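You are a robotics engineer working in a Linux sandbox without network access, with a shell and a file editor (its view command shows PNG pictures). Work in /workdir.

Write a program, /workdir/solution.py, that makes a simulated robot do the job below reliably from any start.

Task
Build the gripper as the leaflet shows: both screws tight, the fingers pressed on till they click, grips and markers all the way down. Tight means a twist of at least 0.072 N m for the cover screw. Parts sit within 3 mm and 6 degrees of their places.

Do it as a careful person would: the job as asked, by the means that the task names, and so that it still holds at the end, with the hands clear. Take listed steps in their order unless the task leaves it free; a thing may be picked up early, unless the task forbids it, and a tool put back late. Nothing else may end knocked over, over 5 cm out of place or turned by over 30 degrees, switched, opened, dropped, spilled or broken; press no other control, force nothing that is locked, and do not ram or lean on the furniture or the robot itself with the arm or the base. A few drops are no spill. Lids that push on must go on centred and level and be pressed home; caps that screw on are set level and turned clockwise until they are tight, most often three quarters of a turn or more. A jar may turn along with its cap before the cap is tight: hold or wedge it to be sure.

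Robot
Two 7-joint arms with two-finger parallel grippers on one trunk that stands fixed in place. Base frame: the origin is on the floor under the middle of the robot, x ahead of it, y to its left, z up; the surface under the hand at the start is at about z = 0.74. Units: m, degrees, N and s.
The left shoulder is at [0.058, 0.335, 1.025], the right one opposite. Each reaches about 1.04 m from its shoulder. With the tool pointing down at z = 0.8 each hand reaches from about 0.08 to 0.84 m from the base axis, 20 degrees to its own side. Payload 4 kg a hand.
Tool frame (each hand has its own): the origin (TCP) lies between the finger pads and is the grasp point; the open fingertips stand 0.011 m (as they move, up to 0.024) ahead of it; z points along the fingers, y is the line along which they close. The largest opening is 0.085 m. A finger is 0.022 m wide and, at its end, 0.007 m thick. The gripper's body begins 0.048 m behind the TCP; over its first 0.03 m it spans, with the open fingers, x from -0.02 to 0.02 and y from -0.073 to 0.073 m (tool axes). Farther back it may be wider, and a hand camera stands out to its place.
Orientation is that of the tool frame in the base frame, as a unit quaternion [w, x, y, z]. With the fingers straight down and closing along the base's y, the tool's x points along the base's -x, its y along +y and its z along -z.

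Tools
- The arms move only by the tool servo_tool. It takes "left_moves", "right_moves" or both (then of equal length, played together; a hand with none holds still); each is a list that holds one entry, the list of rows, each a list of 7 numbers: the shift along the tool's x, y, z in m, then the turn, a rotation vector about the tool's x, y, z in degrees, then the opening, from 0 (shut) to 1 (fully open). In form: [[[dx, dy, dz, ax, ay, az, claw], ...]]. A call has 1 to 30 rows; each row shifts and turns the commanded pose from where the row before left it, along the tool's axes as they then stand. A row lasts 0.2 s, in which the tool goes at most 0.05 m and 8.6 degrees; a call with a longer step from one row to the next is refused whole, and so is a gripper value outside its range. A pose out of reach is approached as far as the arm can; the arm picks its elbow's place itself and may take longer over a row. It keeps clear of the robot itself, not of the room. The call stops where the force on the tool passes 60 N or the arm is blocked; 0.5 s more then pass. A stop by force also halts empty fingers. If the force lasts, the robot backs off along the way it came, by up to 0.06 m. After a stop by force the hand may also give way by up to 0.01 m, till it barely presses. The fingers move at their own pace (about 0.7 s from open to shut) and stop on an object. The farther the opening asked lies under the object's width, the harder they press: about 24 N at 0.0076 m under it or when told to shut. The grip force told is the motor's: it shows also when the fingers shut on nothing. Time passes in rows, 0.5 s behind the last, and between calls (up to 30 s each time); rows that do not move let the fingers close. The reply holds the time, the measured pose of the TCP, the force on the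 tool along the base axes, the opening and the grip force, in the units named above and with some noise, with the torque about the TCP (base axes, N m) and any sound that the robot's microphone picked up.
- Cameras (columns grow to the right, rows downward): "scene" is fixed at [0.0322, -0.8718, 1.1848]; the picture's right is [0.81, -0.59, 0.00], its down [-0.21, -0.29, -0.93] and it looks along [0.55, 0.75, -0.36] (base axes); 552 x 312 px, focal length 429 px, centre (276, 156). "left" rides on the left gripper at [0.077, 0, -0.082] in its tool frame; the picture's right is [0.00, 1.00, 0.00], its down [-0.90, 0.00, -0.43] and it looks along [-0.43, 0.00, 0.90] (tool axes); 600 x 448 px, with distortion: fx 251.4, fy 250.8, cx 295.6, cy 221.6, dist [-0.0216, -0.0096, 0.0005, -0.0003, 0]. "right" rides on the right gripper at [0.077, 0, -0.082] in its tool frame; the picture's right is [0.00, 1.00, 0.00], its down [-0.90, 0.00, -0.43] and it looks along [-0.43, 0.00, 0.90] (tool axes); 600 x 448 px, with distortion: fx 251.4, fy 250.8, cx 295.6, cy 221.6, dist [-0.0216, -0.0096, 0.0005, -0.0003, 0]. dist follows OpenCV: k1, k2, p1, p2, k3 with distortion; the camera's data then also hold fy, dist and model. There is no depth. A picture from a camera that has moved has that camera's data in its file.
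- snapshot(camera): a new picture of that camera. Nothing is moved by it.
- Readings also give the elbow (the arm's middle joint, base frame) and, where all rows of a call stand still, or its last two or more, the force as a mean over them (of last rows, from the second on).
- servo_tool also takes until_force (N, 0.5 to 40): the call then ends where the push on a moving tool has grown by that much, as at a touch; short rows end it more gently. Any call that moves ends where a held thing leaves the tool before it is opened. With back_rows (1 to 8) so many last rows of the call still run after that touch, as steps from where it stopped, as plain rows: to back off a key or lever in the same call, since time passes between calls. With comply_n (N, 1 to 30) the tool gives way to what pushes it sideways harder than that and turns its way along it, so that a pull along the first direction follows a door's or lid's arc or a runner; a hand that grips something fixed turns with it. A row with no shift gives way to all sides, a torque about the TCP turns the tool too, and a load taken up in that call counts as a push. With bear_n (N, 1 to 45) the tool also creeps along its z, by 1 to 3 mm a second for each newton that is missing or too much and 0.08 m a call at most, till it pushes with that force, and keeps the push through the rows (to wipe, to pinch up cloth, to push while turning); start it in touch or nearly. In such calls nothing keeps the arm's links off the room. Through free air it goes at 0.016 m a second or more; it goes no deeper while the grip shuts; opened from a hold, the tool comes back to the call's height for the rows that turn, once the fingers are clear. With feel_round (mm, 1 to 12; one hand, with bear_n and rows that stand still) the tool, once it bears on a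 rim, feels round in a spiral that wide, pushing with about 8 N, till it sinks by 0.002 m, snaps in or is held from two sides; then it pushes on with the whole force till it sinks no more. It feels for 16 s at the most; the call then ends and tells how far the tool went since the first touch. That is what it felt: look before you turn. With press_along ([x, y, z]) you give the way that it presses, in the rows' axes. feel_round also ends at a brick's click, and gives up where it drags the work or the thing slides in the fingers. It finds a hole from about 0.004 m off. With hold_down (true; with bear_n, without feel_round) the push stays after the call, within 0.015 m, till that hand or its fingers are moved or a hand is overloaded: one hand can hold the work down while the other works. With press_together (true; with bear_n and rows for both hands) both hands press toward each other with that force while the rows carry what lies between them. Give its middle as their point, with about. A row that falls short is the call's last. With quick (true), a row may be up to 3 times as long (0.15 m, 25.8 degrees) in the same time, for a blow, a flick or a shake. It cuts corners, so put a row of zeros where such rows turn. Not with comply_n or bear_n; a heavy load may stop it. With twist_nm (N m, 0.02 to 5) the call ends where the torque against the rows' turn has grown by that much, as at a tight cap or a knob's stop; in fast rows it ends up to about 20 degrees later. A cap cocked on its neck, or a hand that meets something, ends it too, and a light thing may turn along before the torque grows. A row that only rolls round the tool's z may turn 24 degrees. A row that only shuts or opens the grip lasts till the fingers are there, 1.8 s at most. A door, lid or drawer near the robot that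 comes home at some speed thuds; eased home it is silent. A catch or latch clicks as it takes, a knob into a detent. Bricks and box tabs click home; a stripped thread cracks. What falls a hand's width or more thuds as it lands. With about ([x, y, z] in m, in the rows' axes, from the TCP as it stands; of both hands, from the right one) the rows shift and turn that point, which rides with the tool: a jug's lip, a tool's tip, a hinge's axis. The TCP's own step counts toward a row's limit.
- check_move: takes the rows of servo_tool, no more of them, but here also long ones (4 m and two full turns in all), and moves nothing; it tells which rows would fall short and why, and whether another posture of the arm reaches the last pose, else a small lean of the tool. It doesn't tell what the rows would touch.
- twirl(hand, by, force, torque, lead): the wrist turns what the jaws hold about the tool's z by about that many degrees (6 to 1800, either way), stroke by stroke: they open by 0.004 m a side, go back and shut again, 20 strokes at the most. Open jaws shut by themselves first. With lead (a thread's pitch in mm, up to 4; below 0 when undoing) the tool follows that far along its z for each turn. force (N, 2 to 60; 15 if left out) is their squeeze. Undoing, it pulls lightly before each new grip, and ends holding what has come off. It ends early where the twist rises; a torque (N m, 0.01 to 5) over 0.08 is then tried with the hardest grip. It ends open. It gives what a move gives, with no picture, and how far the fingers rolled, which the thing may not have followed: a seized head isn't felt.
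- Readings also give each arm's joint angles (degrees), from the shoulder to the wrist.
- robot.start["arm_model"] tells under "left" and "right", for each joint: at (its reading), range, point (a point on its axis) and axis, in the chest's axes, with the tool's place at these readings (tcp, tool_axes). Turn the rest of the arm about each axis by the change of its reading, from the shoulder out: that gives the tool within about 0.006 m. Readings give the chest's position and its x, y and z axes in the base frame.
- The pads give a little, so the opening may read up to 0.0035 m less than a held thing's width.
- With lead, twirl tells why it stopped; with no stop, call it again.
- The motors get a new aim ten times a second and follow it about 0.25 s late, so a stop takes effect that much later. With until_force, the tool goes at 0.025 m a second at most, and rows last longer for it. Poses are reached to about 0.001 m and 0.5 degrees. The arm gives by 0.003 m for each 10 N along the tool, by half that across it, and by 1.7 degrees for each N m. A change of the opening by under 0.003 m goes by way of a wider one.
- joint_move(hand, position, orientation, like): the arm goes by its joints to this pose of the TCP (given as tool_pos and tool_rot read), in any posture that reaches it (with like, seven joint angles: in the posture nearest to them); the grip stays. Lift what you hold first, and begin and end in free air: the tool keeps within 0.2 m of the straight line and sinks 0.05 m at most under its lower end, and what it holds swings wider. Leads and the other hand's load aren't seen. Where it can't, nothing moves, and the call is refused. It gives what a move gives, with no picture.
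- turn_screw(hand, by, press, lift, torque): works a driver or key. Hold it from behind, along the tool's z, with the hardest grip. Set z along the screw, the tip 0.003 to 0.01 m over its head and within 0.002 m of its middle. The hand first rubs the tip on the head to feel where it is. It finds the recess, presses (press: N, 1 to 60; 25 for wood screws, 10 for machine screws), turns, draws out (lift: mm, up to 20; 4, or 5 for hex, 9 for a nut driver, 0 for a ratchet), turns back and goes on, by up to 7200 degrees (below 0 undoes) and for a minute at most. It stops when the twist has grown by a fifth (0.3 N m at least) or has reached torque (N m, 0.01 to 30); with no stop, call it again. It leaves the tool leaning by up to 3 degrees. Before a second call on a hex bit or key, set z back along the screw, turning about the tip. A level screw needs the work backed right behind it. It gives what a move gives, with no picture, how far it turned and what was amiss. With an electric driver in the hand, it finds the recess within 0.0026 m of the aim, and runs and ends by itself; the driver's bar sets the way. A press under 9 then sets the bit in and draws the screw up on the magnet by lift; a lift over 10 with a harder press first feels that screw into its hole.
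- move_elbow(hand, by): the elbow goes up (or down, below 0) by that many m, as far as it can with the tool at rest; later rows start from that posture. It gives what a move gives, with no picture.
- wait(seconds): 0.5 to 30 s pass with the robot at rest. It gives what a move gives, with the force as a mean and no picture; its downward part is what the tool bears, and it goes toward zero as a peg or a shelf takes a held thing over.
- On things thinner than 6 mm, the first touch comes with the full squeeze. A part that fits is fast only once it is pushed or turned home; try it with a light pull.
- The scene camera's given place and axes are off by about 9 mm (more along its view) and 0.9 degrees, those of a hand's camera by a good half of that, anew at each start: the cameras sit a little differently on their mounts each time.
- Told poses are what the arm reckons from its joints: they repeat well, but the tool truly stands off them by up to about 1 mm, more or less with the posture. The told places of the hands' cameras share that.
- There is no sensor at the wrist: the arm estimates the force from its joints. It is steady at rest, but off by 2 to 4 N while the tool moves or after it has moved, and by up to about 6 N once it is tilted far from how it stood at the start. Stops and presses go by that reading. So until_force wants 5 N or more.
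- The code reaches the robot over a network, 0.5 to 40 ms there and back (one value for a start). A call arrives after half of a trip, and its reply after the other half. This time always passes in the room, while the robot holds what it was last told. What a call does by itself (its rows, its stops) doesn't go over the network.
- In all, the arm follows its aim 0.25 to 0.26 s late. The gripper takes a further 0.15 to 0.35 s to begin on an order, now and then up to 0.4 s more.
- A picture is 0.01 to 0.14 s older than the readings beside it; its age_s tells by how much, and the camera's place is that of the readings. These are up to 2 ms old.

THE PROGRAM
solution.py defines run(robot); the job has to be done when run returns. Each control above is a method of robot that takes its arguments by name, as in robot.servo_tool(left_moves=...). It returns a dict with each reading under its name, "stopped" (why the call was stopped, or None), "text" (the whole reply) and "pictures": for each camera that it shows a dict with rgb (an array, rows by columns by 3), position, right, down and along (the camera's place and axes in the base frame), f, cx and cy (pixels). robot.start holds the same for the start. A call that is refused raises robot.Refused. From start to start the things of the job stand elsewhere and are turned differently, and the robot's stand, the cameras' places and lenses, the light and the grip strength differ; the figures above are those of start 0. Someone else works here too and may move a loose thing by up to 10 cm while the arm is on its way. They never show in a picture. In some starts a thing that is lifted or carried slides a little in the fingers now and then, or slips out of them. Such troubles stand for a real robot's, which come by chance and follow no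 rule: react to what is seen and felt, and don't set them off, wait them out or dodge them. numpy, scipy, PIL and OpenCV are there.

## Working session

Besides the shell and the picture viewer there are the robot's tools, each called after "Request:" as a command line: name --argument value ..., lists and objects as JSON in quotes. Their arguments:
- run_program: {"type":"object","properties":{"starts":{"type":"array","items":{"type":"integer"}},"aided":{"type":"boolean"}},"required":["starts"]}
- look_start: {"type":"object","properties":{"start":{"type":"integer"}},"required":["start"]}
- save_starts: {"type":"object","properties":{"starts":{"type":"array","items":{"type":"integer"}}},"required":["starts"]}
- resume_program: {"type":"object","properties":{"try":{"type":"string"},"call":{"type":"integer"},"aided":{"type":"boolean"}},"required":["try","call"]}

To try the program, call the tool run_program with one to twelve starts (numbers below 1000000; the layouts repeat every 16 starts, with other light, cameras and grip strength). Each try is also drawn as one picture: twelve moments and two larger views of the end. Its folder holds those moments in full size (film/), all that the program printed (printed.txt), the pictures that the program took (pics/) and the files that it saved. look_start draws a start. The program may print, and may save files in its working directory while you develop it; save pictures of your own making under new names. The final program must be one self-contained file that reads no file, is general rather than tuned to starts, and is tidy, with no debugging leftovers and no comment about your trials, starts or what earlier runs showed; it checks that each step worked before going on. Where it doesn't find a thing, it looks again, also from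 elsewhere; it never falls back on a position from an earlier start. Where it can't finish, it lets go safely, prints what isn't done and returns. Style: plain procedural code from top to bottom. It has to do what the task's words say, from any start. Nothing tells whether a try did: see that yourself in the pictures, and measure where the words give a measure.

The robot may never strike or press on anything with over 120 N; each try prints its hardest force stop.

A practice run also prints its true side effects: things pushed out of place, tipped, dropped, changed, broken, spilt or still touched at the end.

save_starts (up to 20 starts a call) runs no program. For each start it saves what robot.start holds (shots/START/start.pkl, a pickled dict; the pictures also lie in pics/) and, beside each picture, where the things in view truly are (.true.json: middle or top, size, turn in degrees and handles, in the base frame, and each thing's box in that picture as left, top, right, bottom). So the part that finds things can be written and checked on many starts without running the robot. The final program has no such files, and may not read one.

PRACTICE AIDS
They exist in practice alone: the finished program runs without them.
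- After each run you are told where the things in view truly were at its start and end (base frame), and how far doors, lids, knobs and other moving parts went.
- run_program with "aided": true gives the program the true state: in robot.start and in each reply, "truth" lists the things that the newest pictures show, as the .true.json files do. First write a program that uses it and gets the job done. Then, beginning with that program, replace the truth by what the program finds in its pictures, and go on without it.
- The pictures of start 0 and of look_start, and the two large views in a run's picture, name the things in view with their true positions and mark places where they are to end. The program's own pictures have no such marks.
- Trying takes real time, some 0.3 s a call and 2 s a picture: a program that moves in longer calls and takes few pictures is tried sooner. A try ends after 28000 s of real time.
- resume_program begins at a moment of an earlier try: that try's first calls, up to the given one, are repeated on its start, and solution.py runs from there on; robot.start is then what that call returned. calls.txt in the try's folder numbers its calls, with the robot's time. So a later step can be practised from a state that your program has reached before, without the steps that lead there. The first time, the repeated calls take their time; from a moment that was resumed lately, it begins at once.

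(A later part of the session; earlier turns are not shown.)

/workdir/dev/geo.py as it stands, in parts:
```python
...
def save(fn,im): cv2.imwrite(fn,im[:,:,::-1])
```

View /workdir/v/a.png

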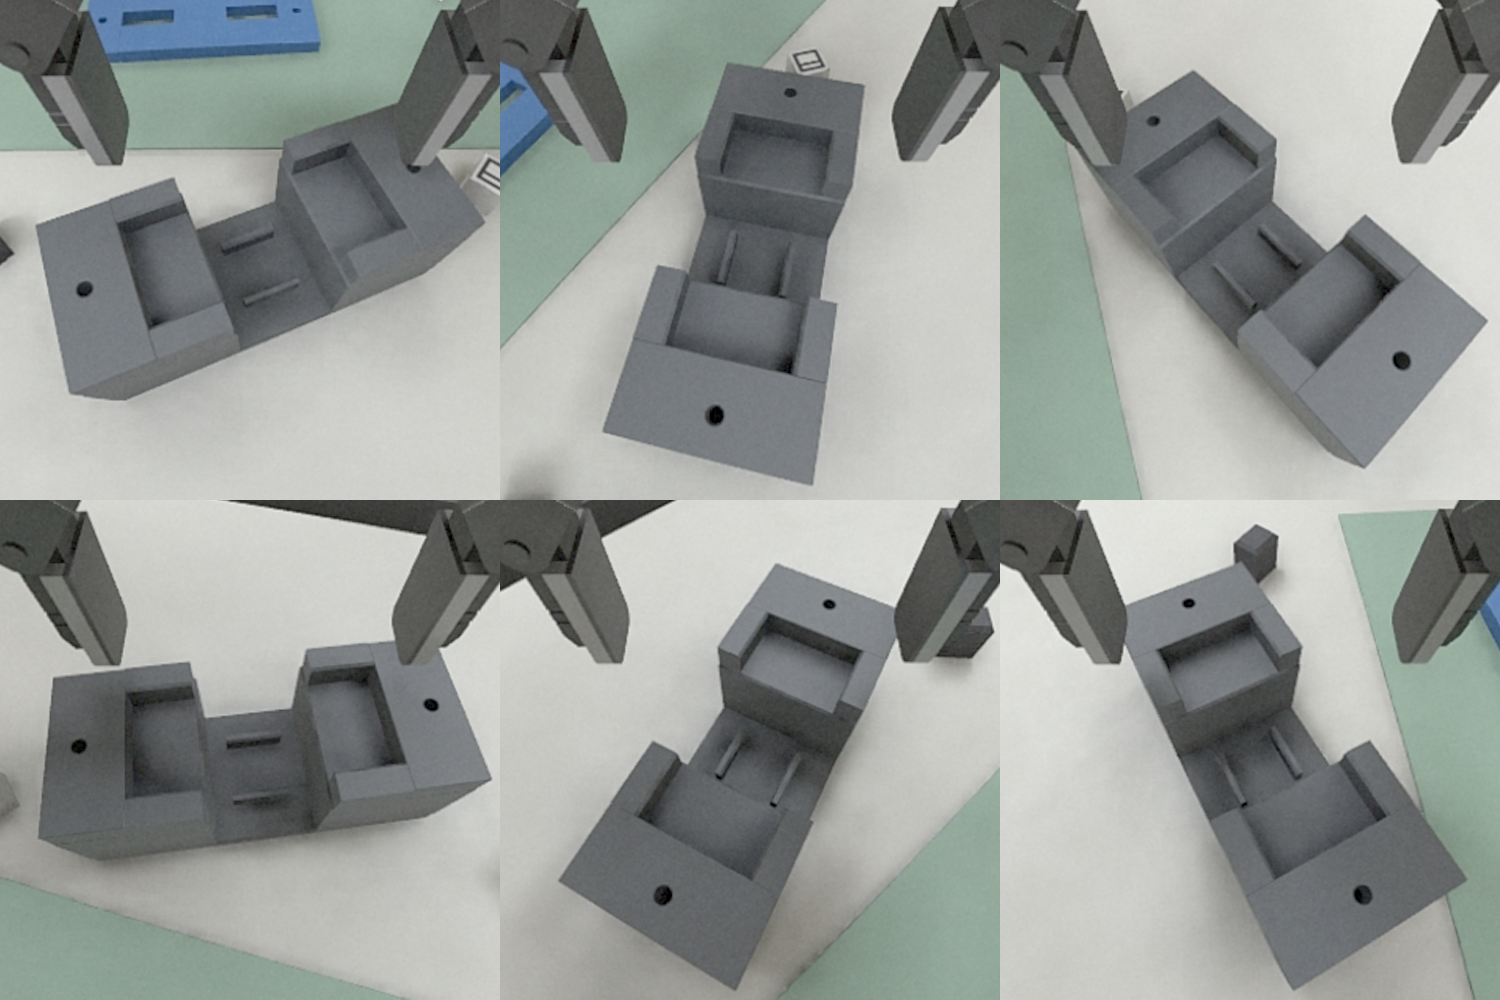

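View /workdir/v/b.png

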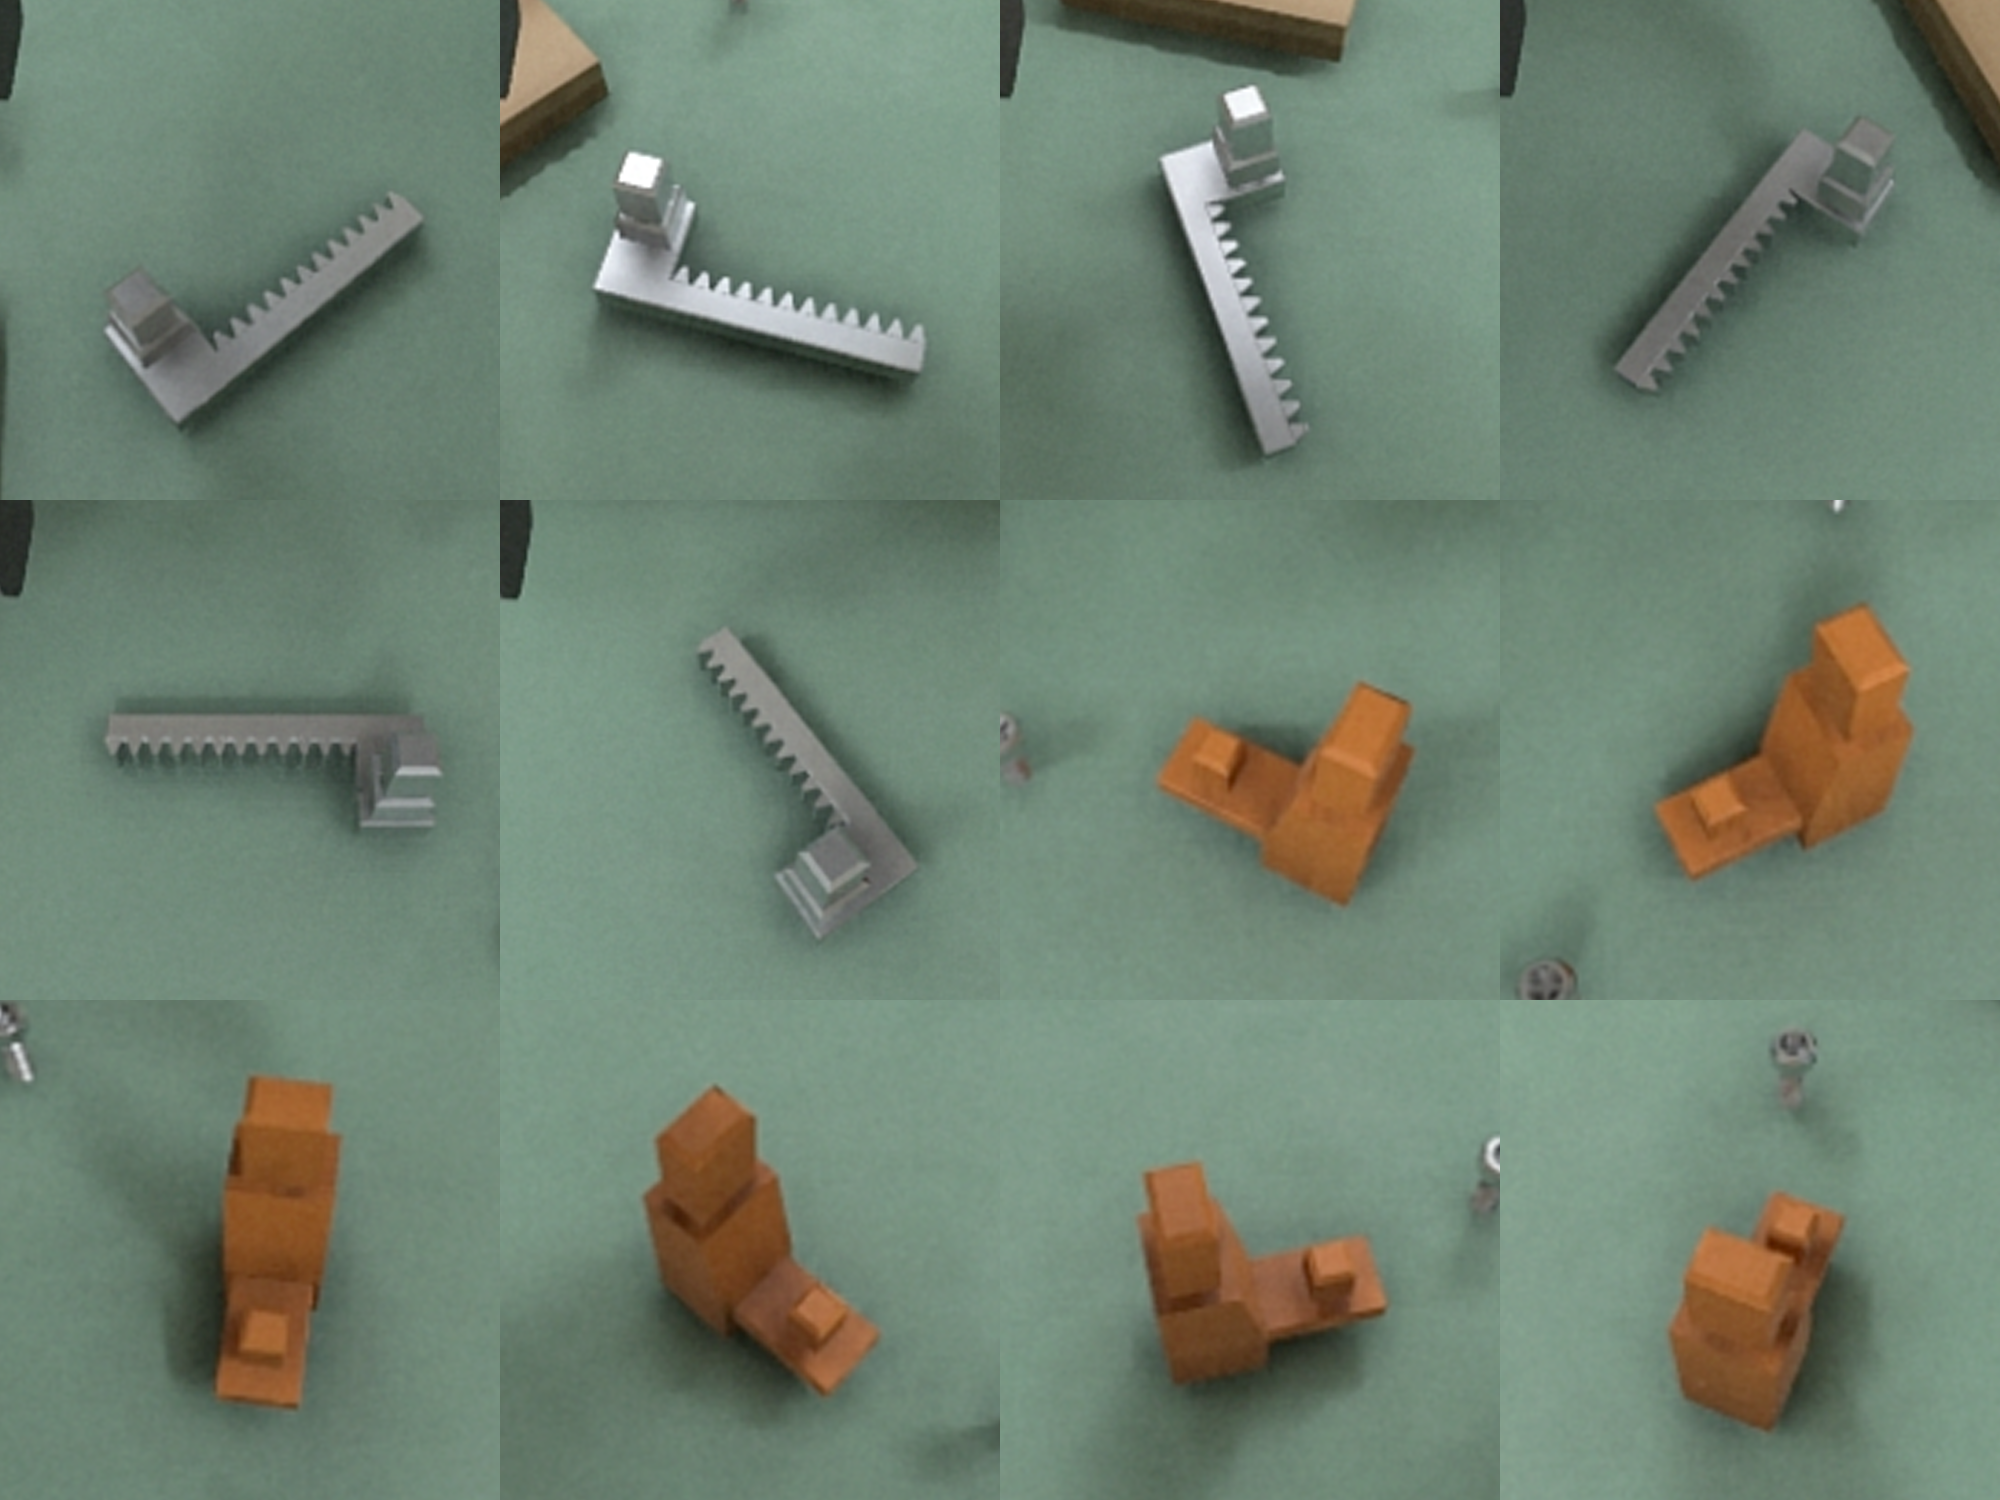

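View /workdir/v/c.png

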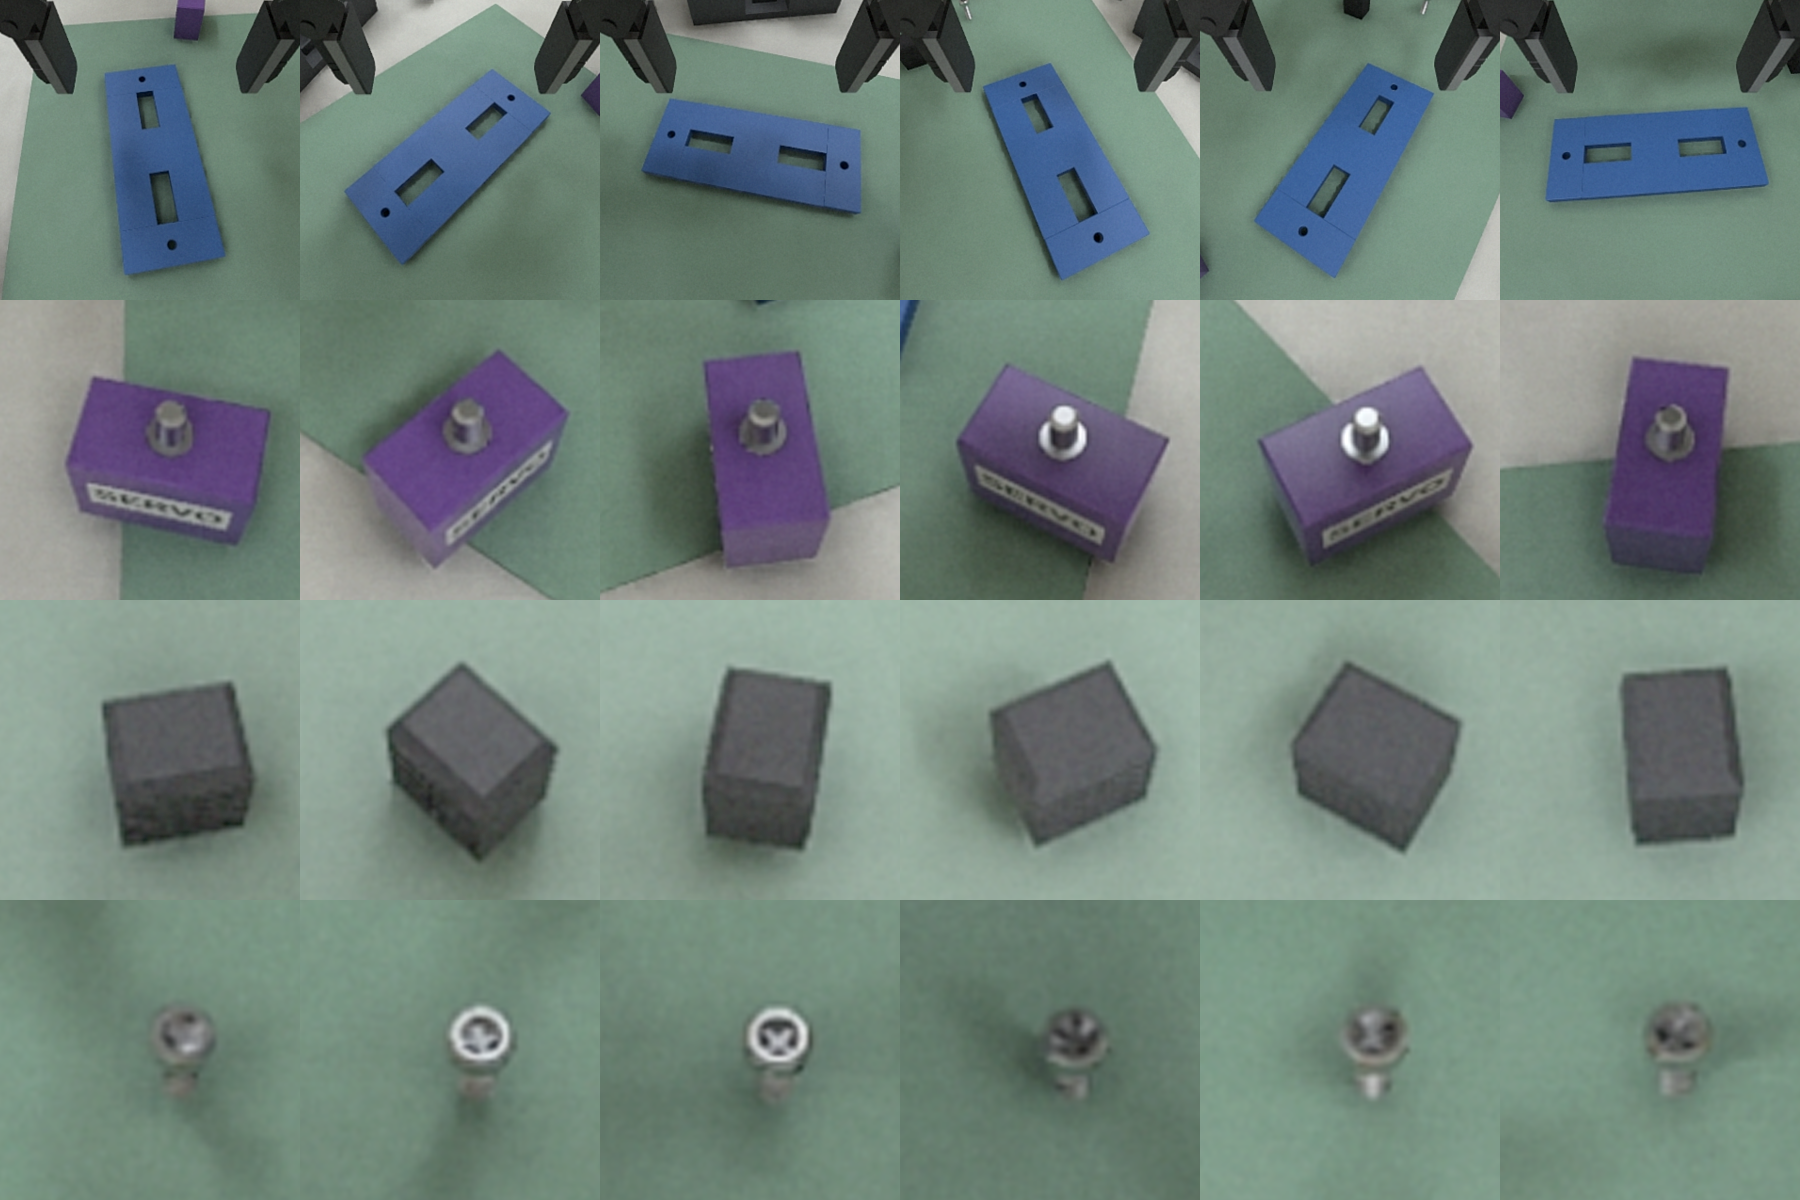

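View /workdir/v/d.png

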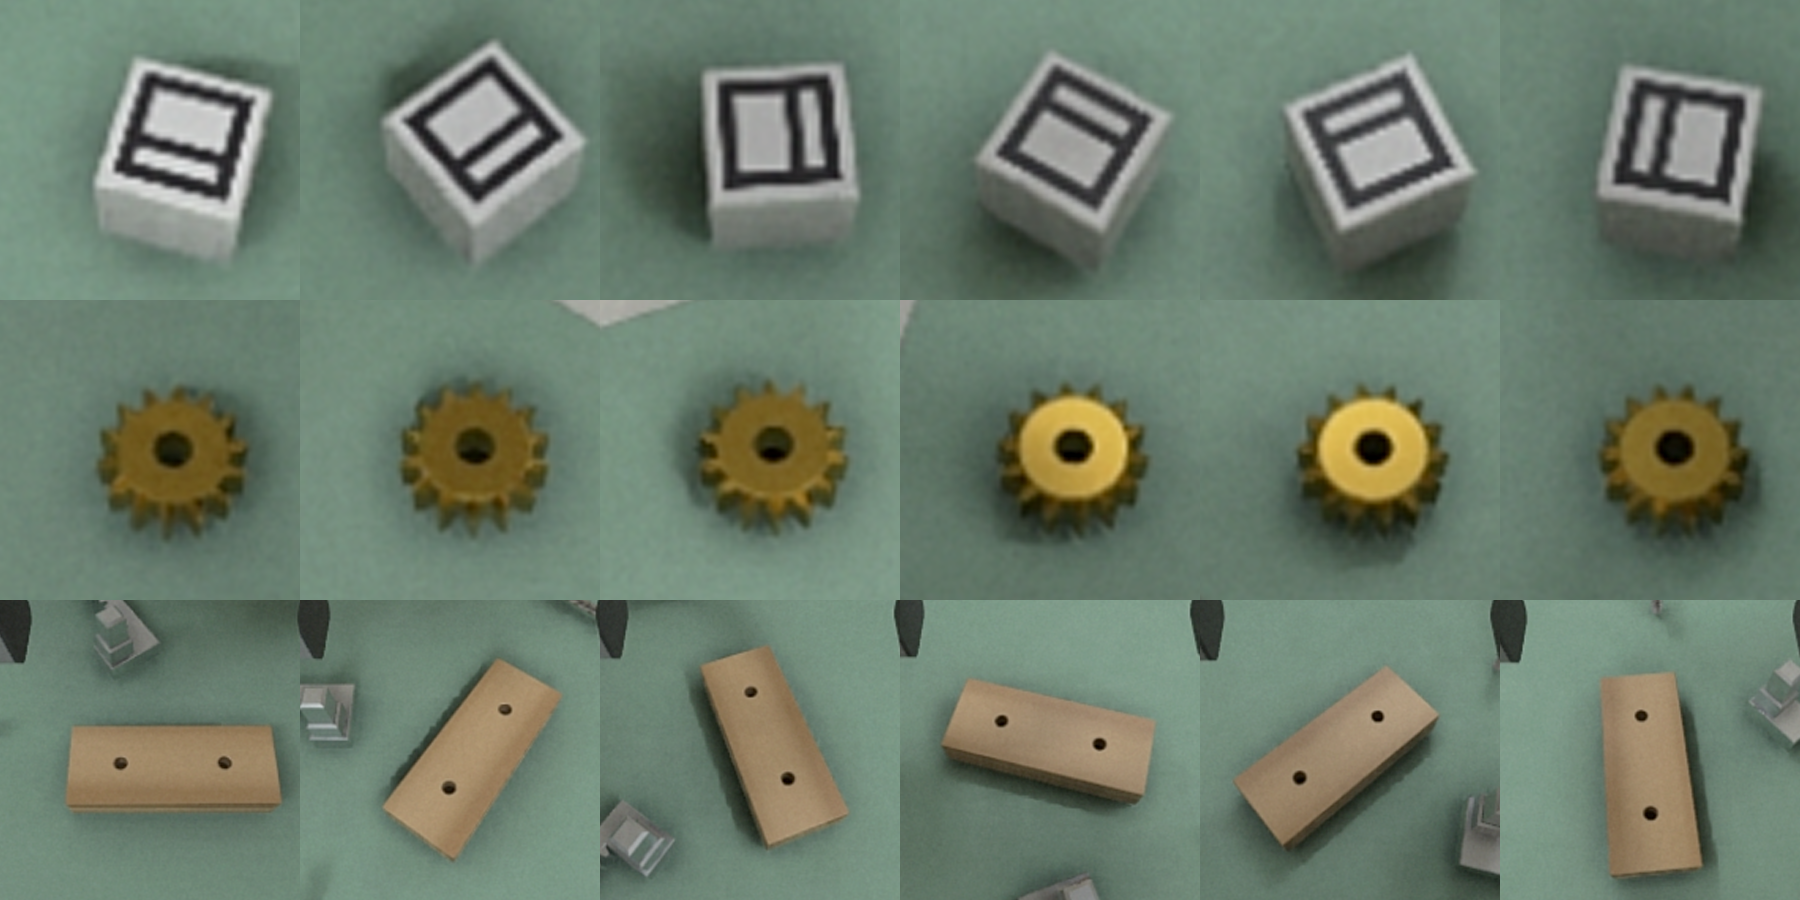

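```bash
cd /workdir; python3 -c "
from PIL import Image
Image.open('v/e.png').resize((1200,800)).save('v/e.png')"; python3 - <<'EOF'
import json,glob,pickle
for s in range(16):
    th={}
    for c in ['scene','right','left']:
        for t in json.load(open(f'shots/{s}/pics/000_{c}.true.json'))['things']:
            th[(t['name'],tuple(t['centre']))]=t
    d=pickle.load(open(f'shots/{s}/start.pkl','rb'))
    print(s,d['left_tool_pos'],d['right_tool_pos'],d['left_joint angles'][6],d['right_joint angles'][6],[ (t['name'][:9],t['centre'],t['yaw']) for t in th.values() if t['name'] in ('leaflet','cross screwdriver','gripper housing')], [round(d['pictures'][c]['f']) for c in ('left','right','scene')])
    xs=[t['centre'] for t in th.values() if t['name'] not in ('leaflet','cross screwdriver','rover battery')]
    import numpy as np
    xs=np.array(xs); print('    ',len(xs),xs.min(0),xs.max(0), set(t['name'] for t in th.values())-{'leaflet','cross screwdriver','gripper housing','servo','pinion','jaw rack','slotted cover','finger grip','finger marker','cover screw','gripper finger'}, [(t['name'],t['tilt']) for t in th.values() if t['tilt']])
EOF
```

```text
0 [0.4759, 0.2627, 1.0095] [0.5193, -0.1607, 1.028] 155.5 143.3 [('gripper h', [0.379, -0.022, 0.764], 112.0), ('leaflet', [0.867, -0.183, 0.873], -90.0), ('cross scr', [0.641, -0.448, 0.755], 177.0)] [251, 251, 429]
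     14 [ 0.379 -0.485  0.744] [0.777 0.247 0.767] set() []
1 [0.4402, 0.1328, 1.0908] [0.506, -0.3702, 1.0322] 144.5 -155.7 [('gripper h', [0.495, -0.165, 0.766], 170.0), ('cross scr', [0.738, -0.442, 0.755], -156.0)] [251, 251, 429]
     14 [ 0.492 -0.453  0.744] [0.905 0.161 0.767] {'rover battery'} [('gripper housing', 1), ('slotted cover', 2)]
2 [0.4934, 0.2275, 1.0196] [0.4154, -0.1972, 1.0999] 155.4 138.1 [('gripper h', [0.616, -0.11, 0.766], 5.0)] [251, 251, 367]
     14 [ 0.365 -0.342  0.743] [0.698 0.233 0.767] set() [('jaw rack', 2)]
3 [0.5076, 0.1929, 1.0354] [0.4313, -0.1602, 1.0733] 148.3 142.7 [('gripper h', [0.603, -0.081, 0.766], -96.0)] [251, 251, 376]
     14 [ 0.372 -0.318  0.743] [0.752 0.326 0.767] set() [('jaw rack', 2)]
4 [0.4171, 0.1933, 1.1033] [0.514, -0.1771, 1.0123] 135.1 143.6 [('gripper h', [0.45, -0.001, 0.766], 18.0), ('cross scr', [0.709, -0.275, 0.755], 170.0)] [251, 251, 403]
     14 [ 0.384 -0.361  0.743] [0.754 0.339 0.767] {'rover battery'} []
5 [0.4825, 0.2508, 1.0413] [0.4183, -0.1914, 1.0875] 162.7 147.3 [('gripper h', [0.562, -0.163, 0.766], 90.0)] [251, 251, 307]
     14 [ 0.387 -0.394  0.744] [0.833 0.235 0.767] set() [('jaw rack', 2)]
6 [0.3744, 0.0434, 1.0233] [0.4466, -0.3094, 1.0885] 129.3 144.7 [('gripper h', [0.586, -0.069, 0.766], -175.0), ('cross scr', [0.668, -0.429, 0.755], -167.0)] [251, 251, 418]
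     13 [ 0.363 -0.367  0.742] [0.722 0.082 0.767] set() [('jaw rack', 2)]
7 [0.4496, 0.0946, 1.0601] [0.5165, -0.3842, 1.0149] 141.8 -147.7 [('gripper h', [0.679, -0.226, 0.766], 13.0), ('cross scr', [0.608, -0.507, 0.755], 175.0)] [251, 251, 388]
     14 [ 0.437 -0.453  0.744] [0.771 0.133 0.767] {'rover battery'} [('jaw rack', 6), ('jaw rack', 7)]
8 [0.5423, 0.3152, 1.0007] [0.4417, -0.1287, 1.0817] -159.8 142.8 [('gripper h', [0.729, -0.086, 0.766], 0.0)] [251, 251, 321]
     13 [ 0.384 -0.269  0.744] [0.796 0.307 0.767] set() [('jaw rack', 2)]
9 [0.5059, 0.282, 1.0643] [0.5012, -0.2114, 1.0343] 157.6 139.4 [('gripper h', [0.391, 0.065, 0.764], 42.0), ('cross scr', [0.696, -0.343, 0.755], 175.0)] [251, 251, 425]
     14 [ 0.344 -0.211  0.744] [0.757 0.388 0.767] {'rover battery'} []
10 [0.4442, 0.1181, 1.0691] [0.4965, -0.2217, 1.0308] 144.1 140.5 [('gripper h', [0.495, -0.093, 0.766], 66.0), ('cross scr', [0.74, -0.365, 0.755], 167.0), ('leaflet', [0.878, -0.095, 0.873], -90.0)] [251, 251, 399]
     13 [ 0.405 -0.316  0.744] [0.744 0.189 0.767] set() [('slotted cover', 1)]
11 [0.5226, 0.151, 1.0159] [0.4932, -0.2285, 1.0319] 142.7 139.8 [('gripper h', [0.596, -0.183, 0.766], -87.0), ('leaflet', [0.878, -0.195, 0.873], -90.0), ('cross scr', [0.732, -0.471, 0.755], -169.0)] [251, 251, 429]
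     14 [ 0.369 -0.343  0.744] [0.71  0.186 0.767] set() []
12 [0.4947, 0.2247, 1.061] [0.5159, -0.1696, 1.0434] 139.5 143.3 [('gripper h', [0.461, -0.004, 0.766], -109.0), ('cross scr', [0.627, -0.417, 0.755], -156.0), ('leaflet', [0.862, -0.145, 0.873], -92.0)] [251, 251, 334]
     14 [ 0.419 -0.42   0.744] [0.806 0.209 0.767] set() []
13 [0.4433, 0.1231, 1.0749] [0.4164, -0.1946, 1.0854] 144.8 137.3 [('gripper h', [0.666, -0.072, 0.766], -67.0), ('cross scr', [0.658, -0.301, 0.755], 174.0)] [251, 251, 372]
     13 [ 0.476 -0.387  0.744] [0.78  0.306 0.767] set() [('servo', 5), ('jaw rack', 7)]
14 [0.4843, 0.2458, 1.0721] [0.4169, -0.1929, 1.0828] 162.8 147.6 [('gripper h', [0.669, -0.046, 0.766], 55.0)] [251, 251, 392]
     14 [ 0.427 -0.474  0.744] [0.735 0.248 0.767] set() [('slotted cover', 1)]
15 [0.4985, 0.216, 1.0572] [0.4955, -0.2241, 1.0268] 154.1 138.9 [('gripper h', [0.465, -0.196, 0.766], 175.0)] [251, 251, 396]
     14 [ 0.409 -0.337  0.744] [0.829 0.17  0.767] set() [('gripper housing', 1)]
```

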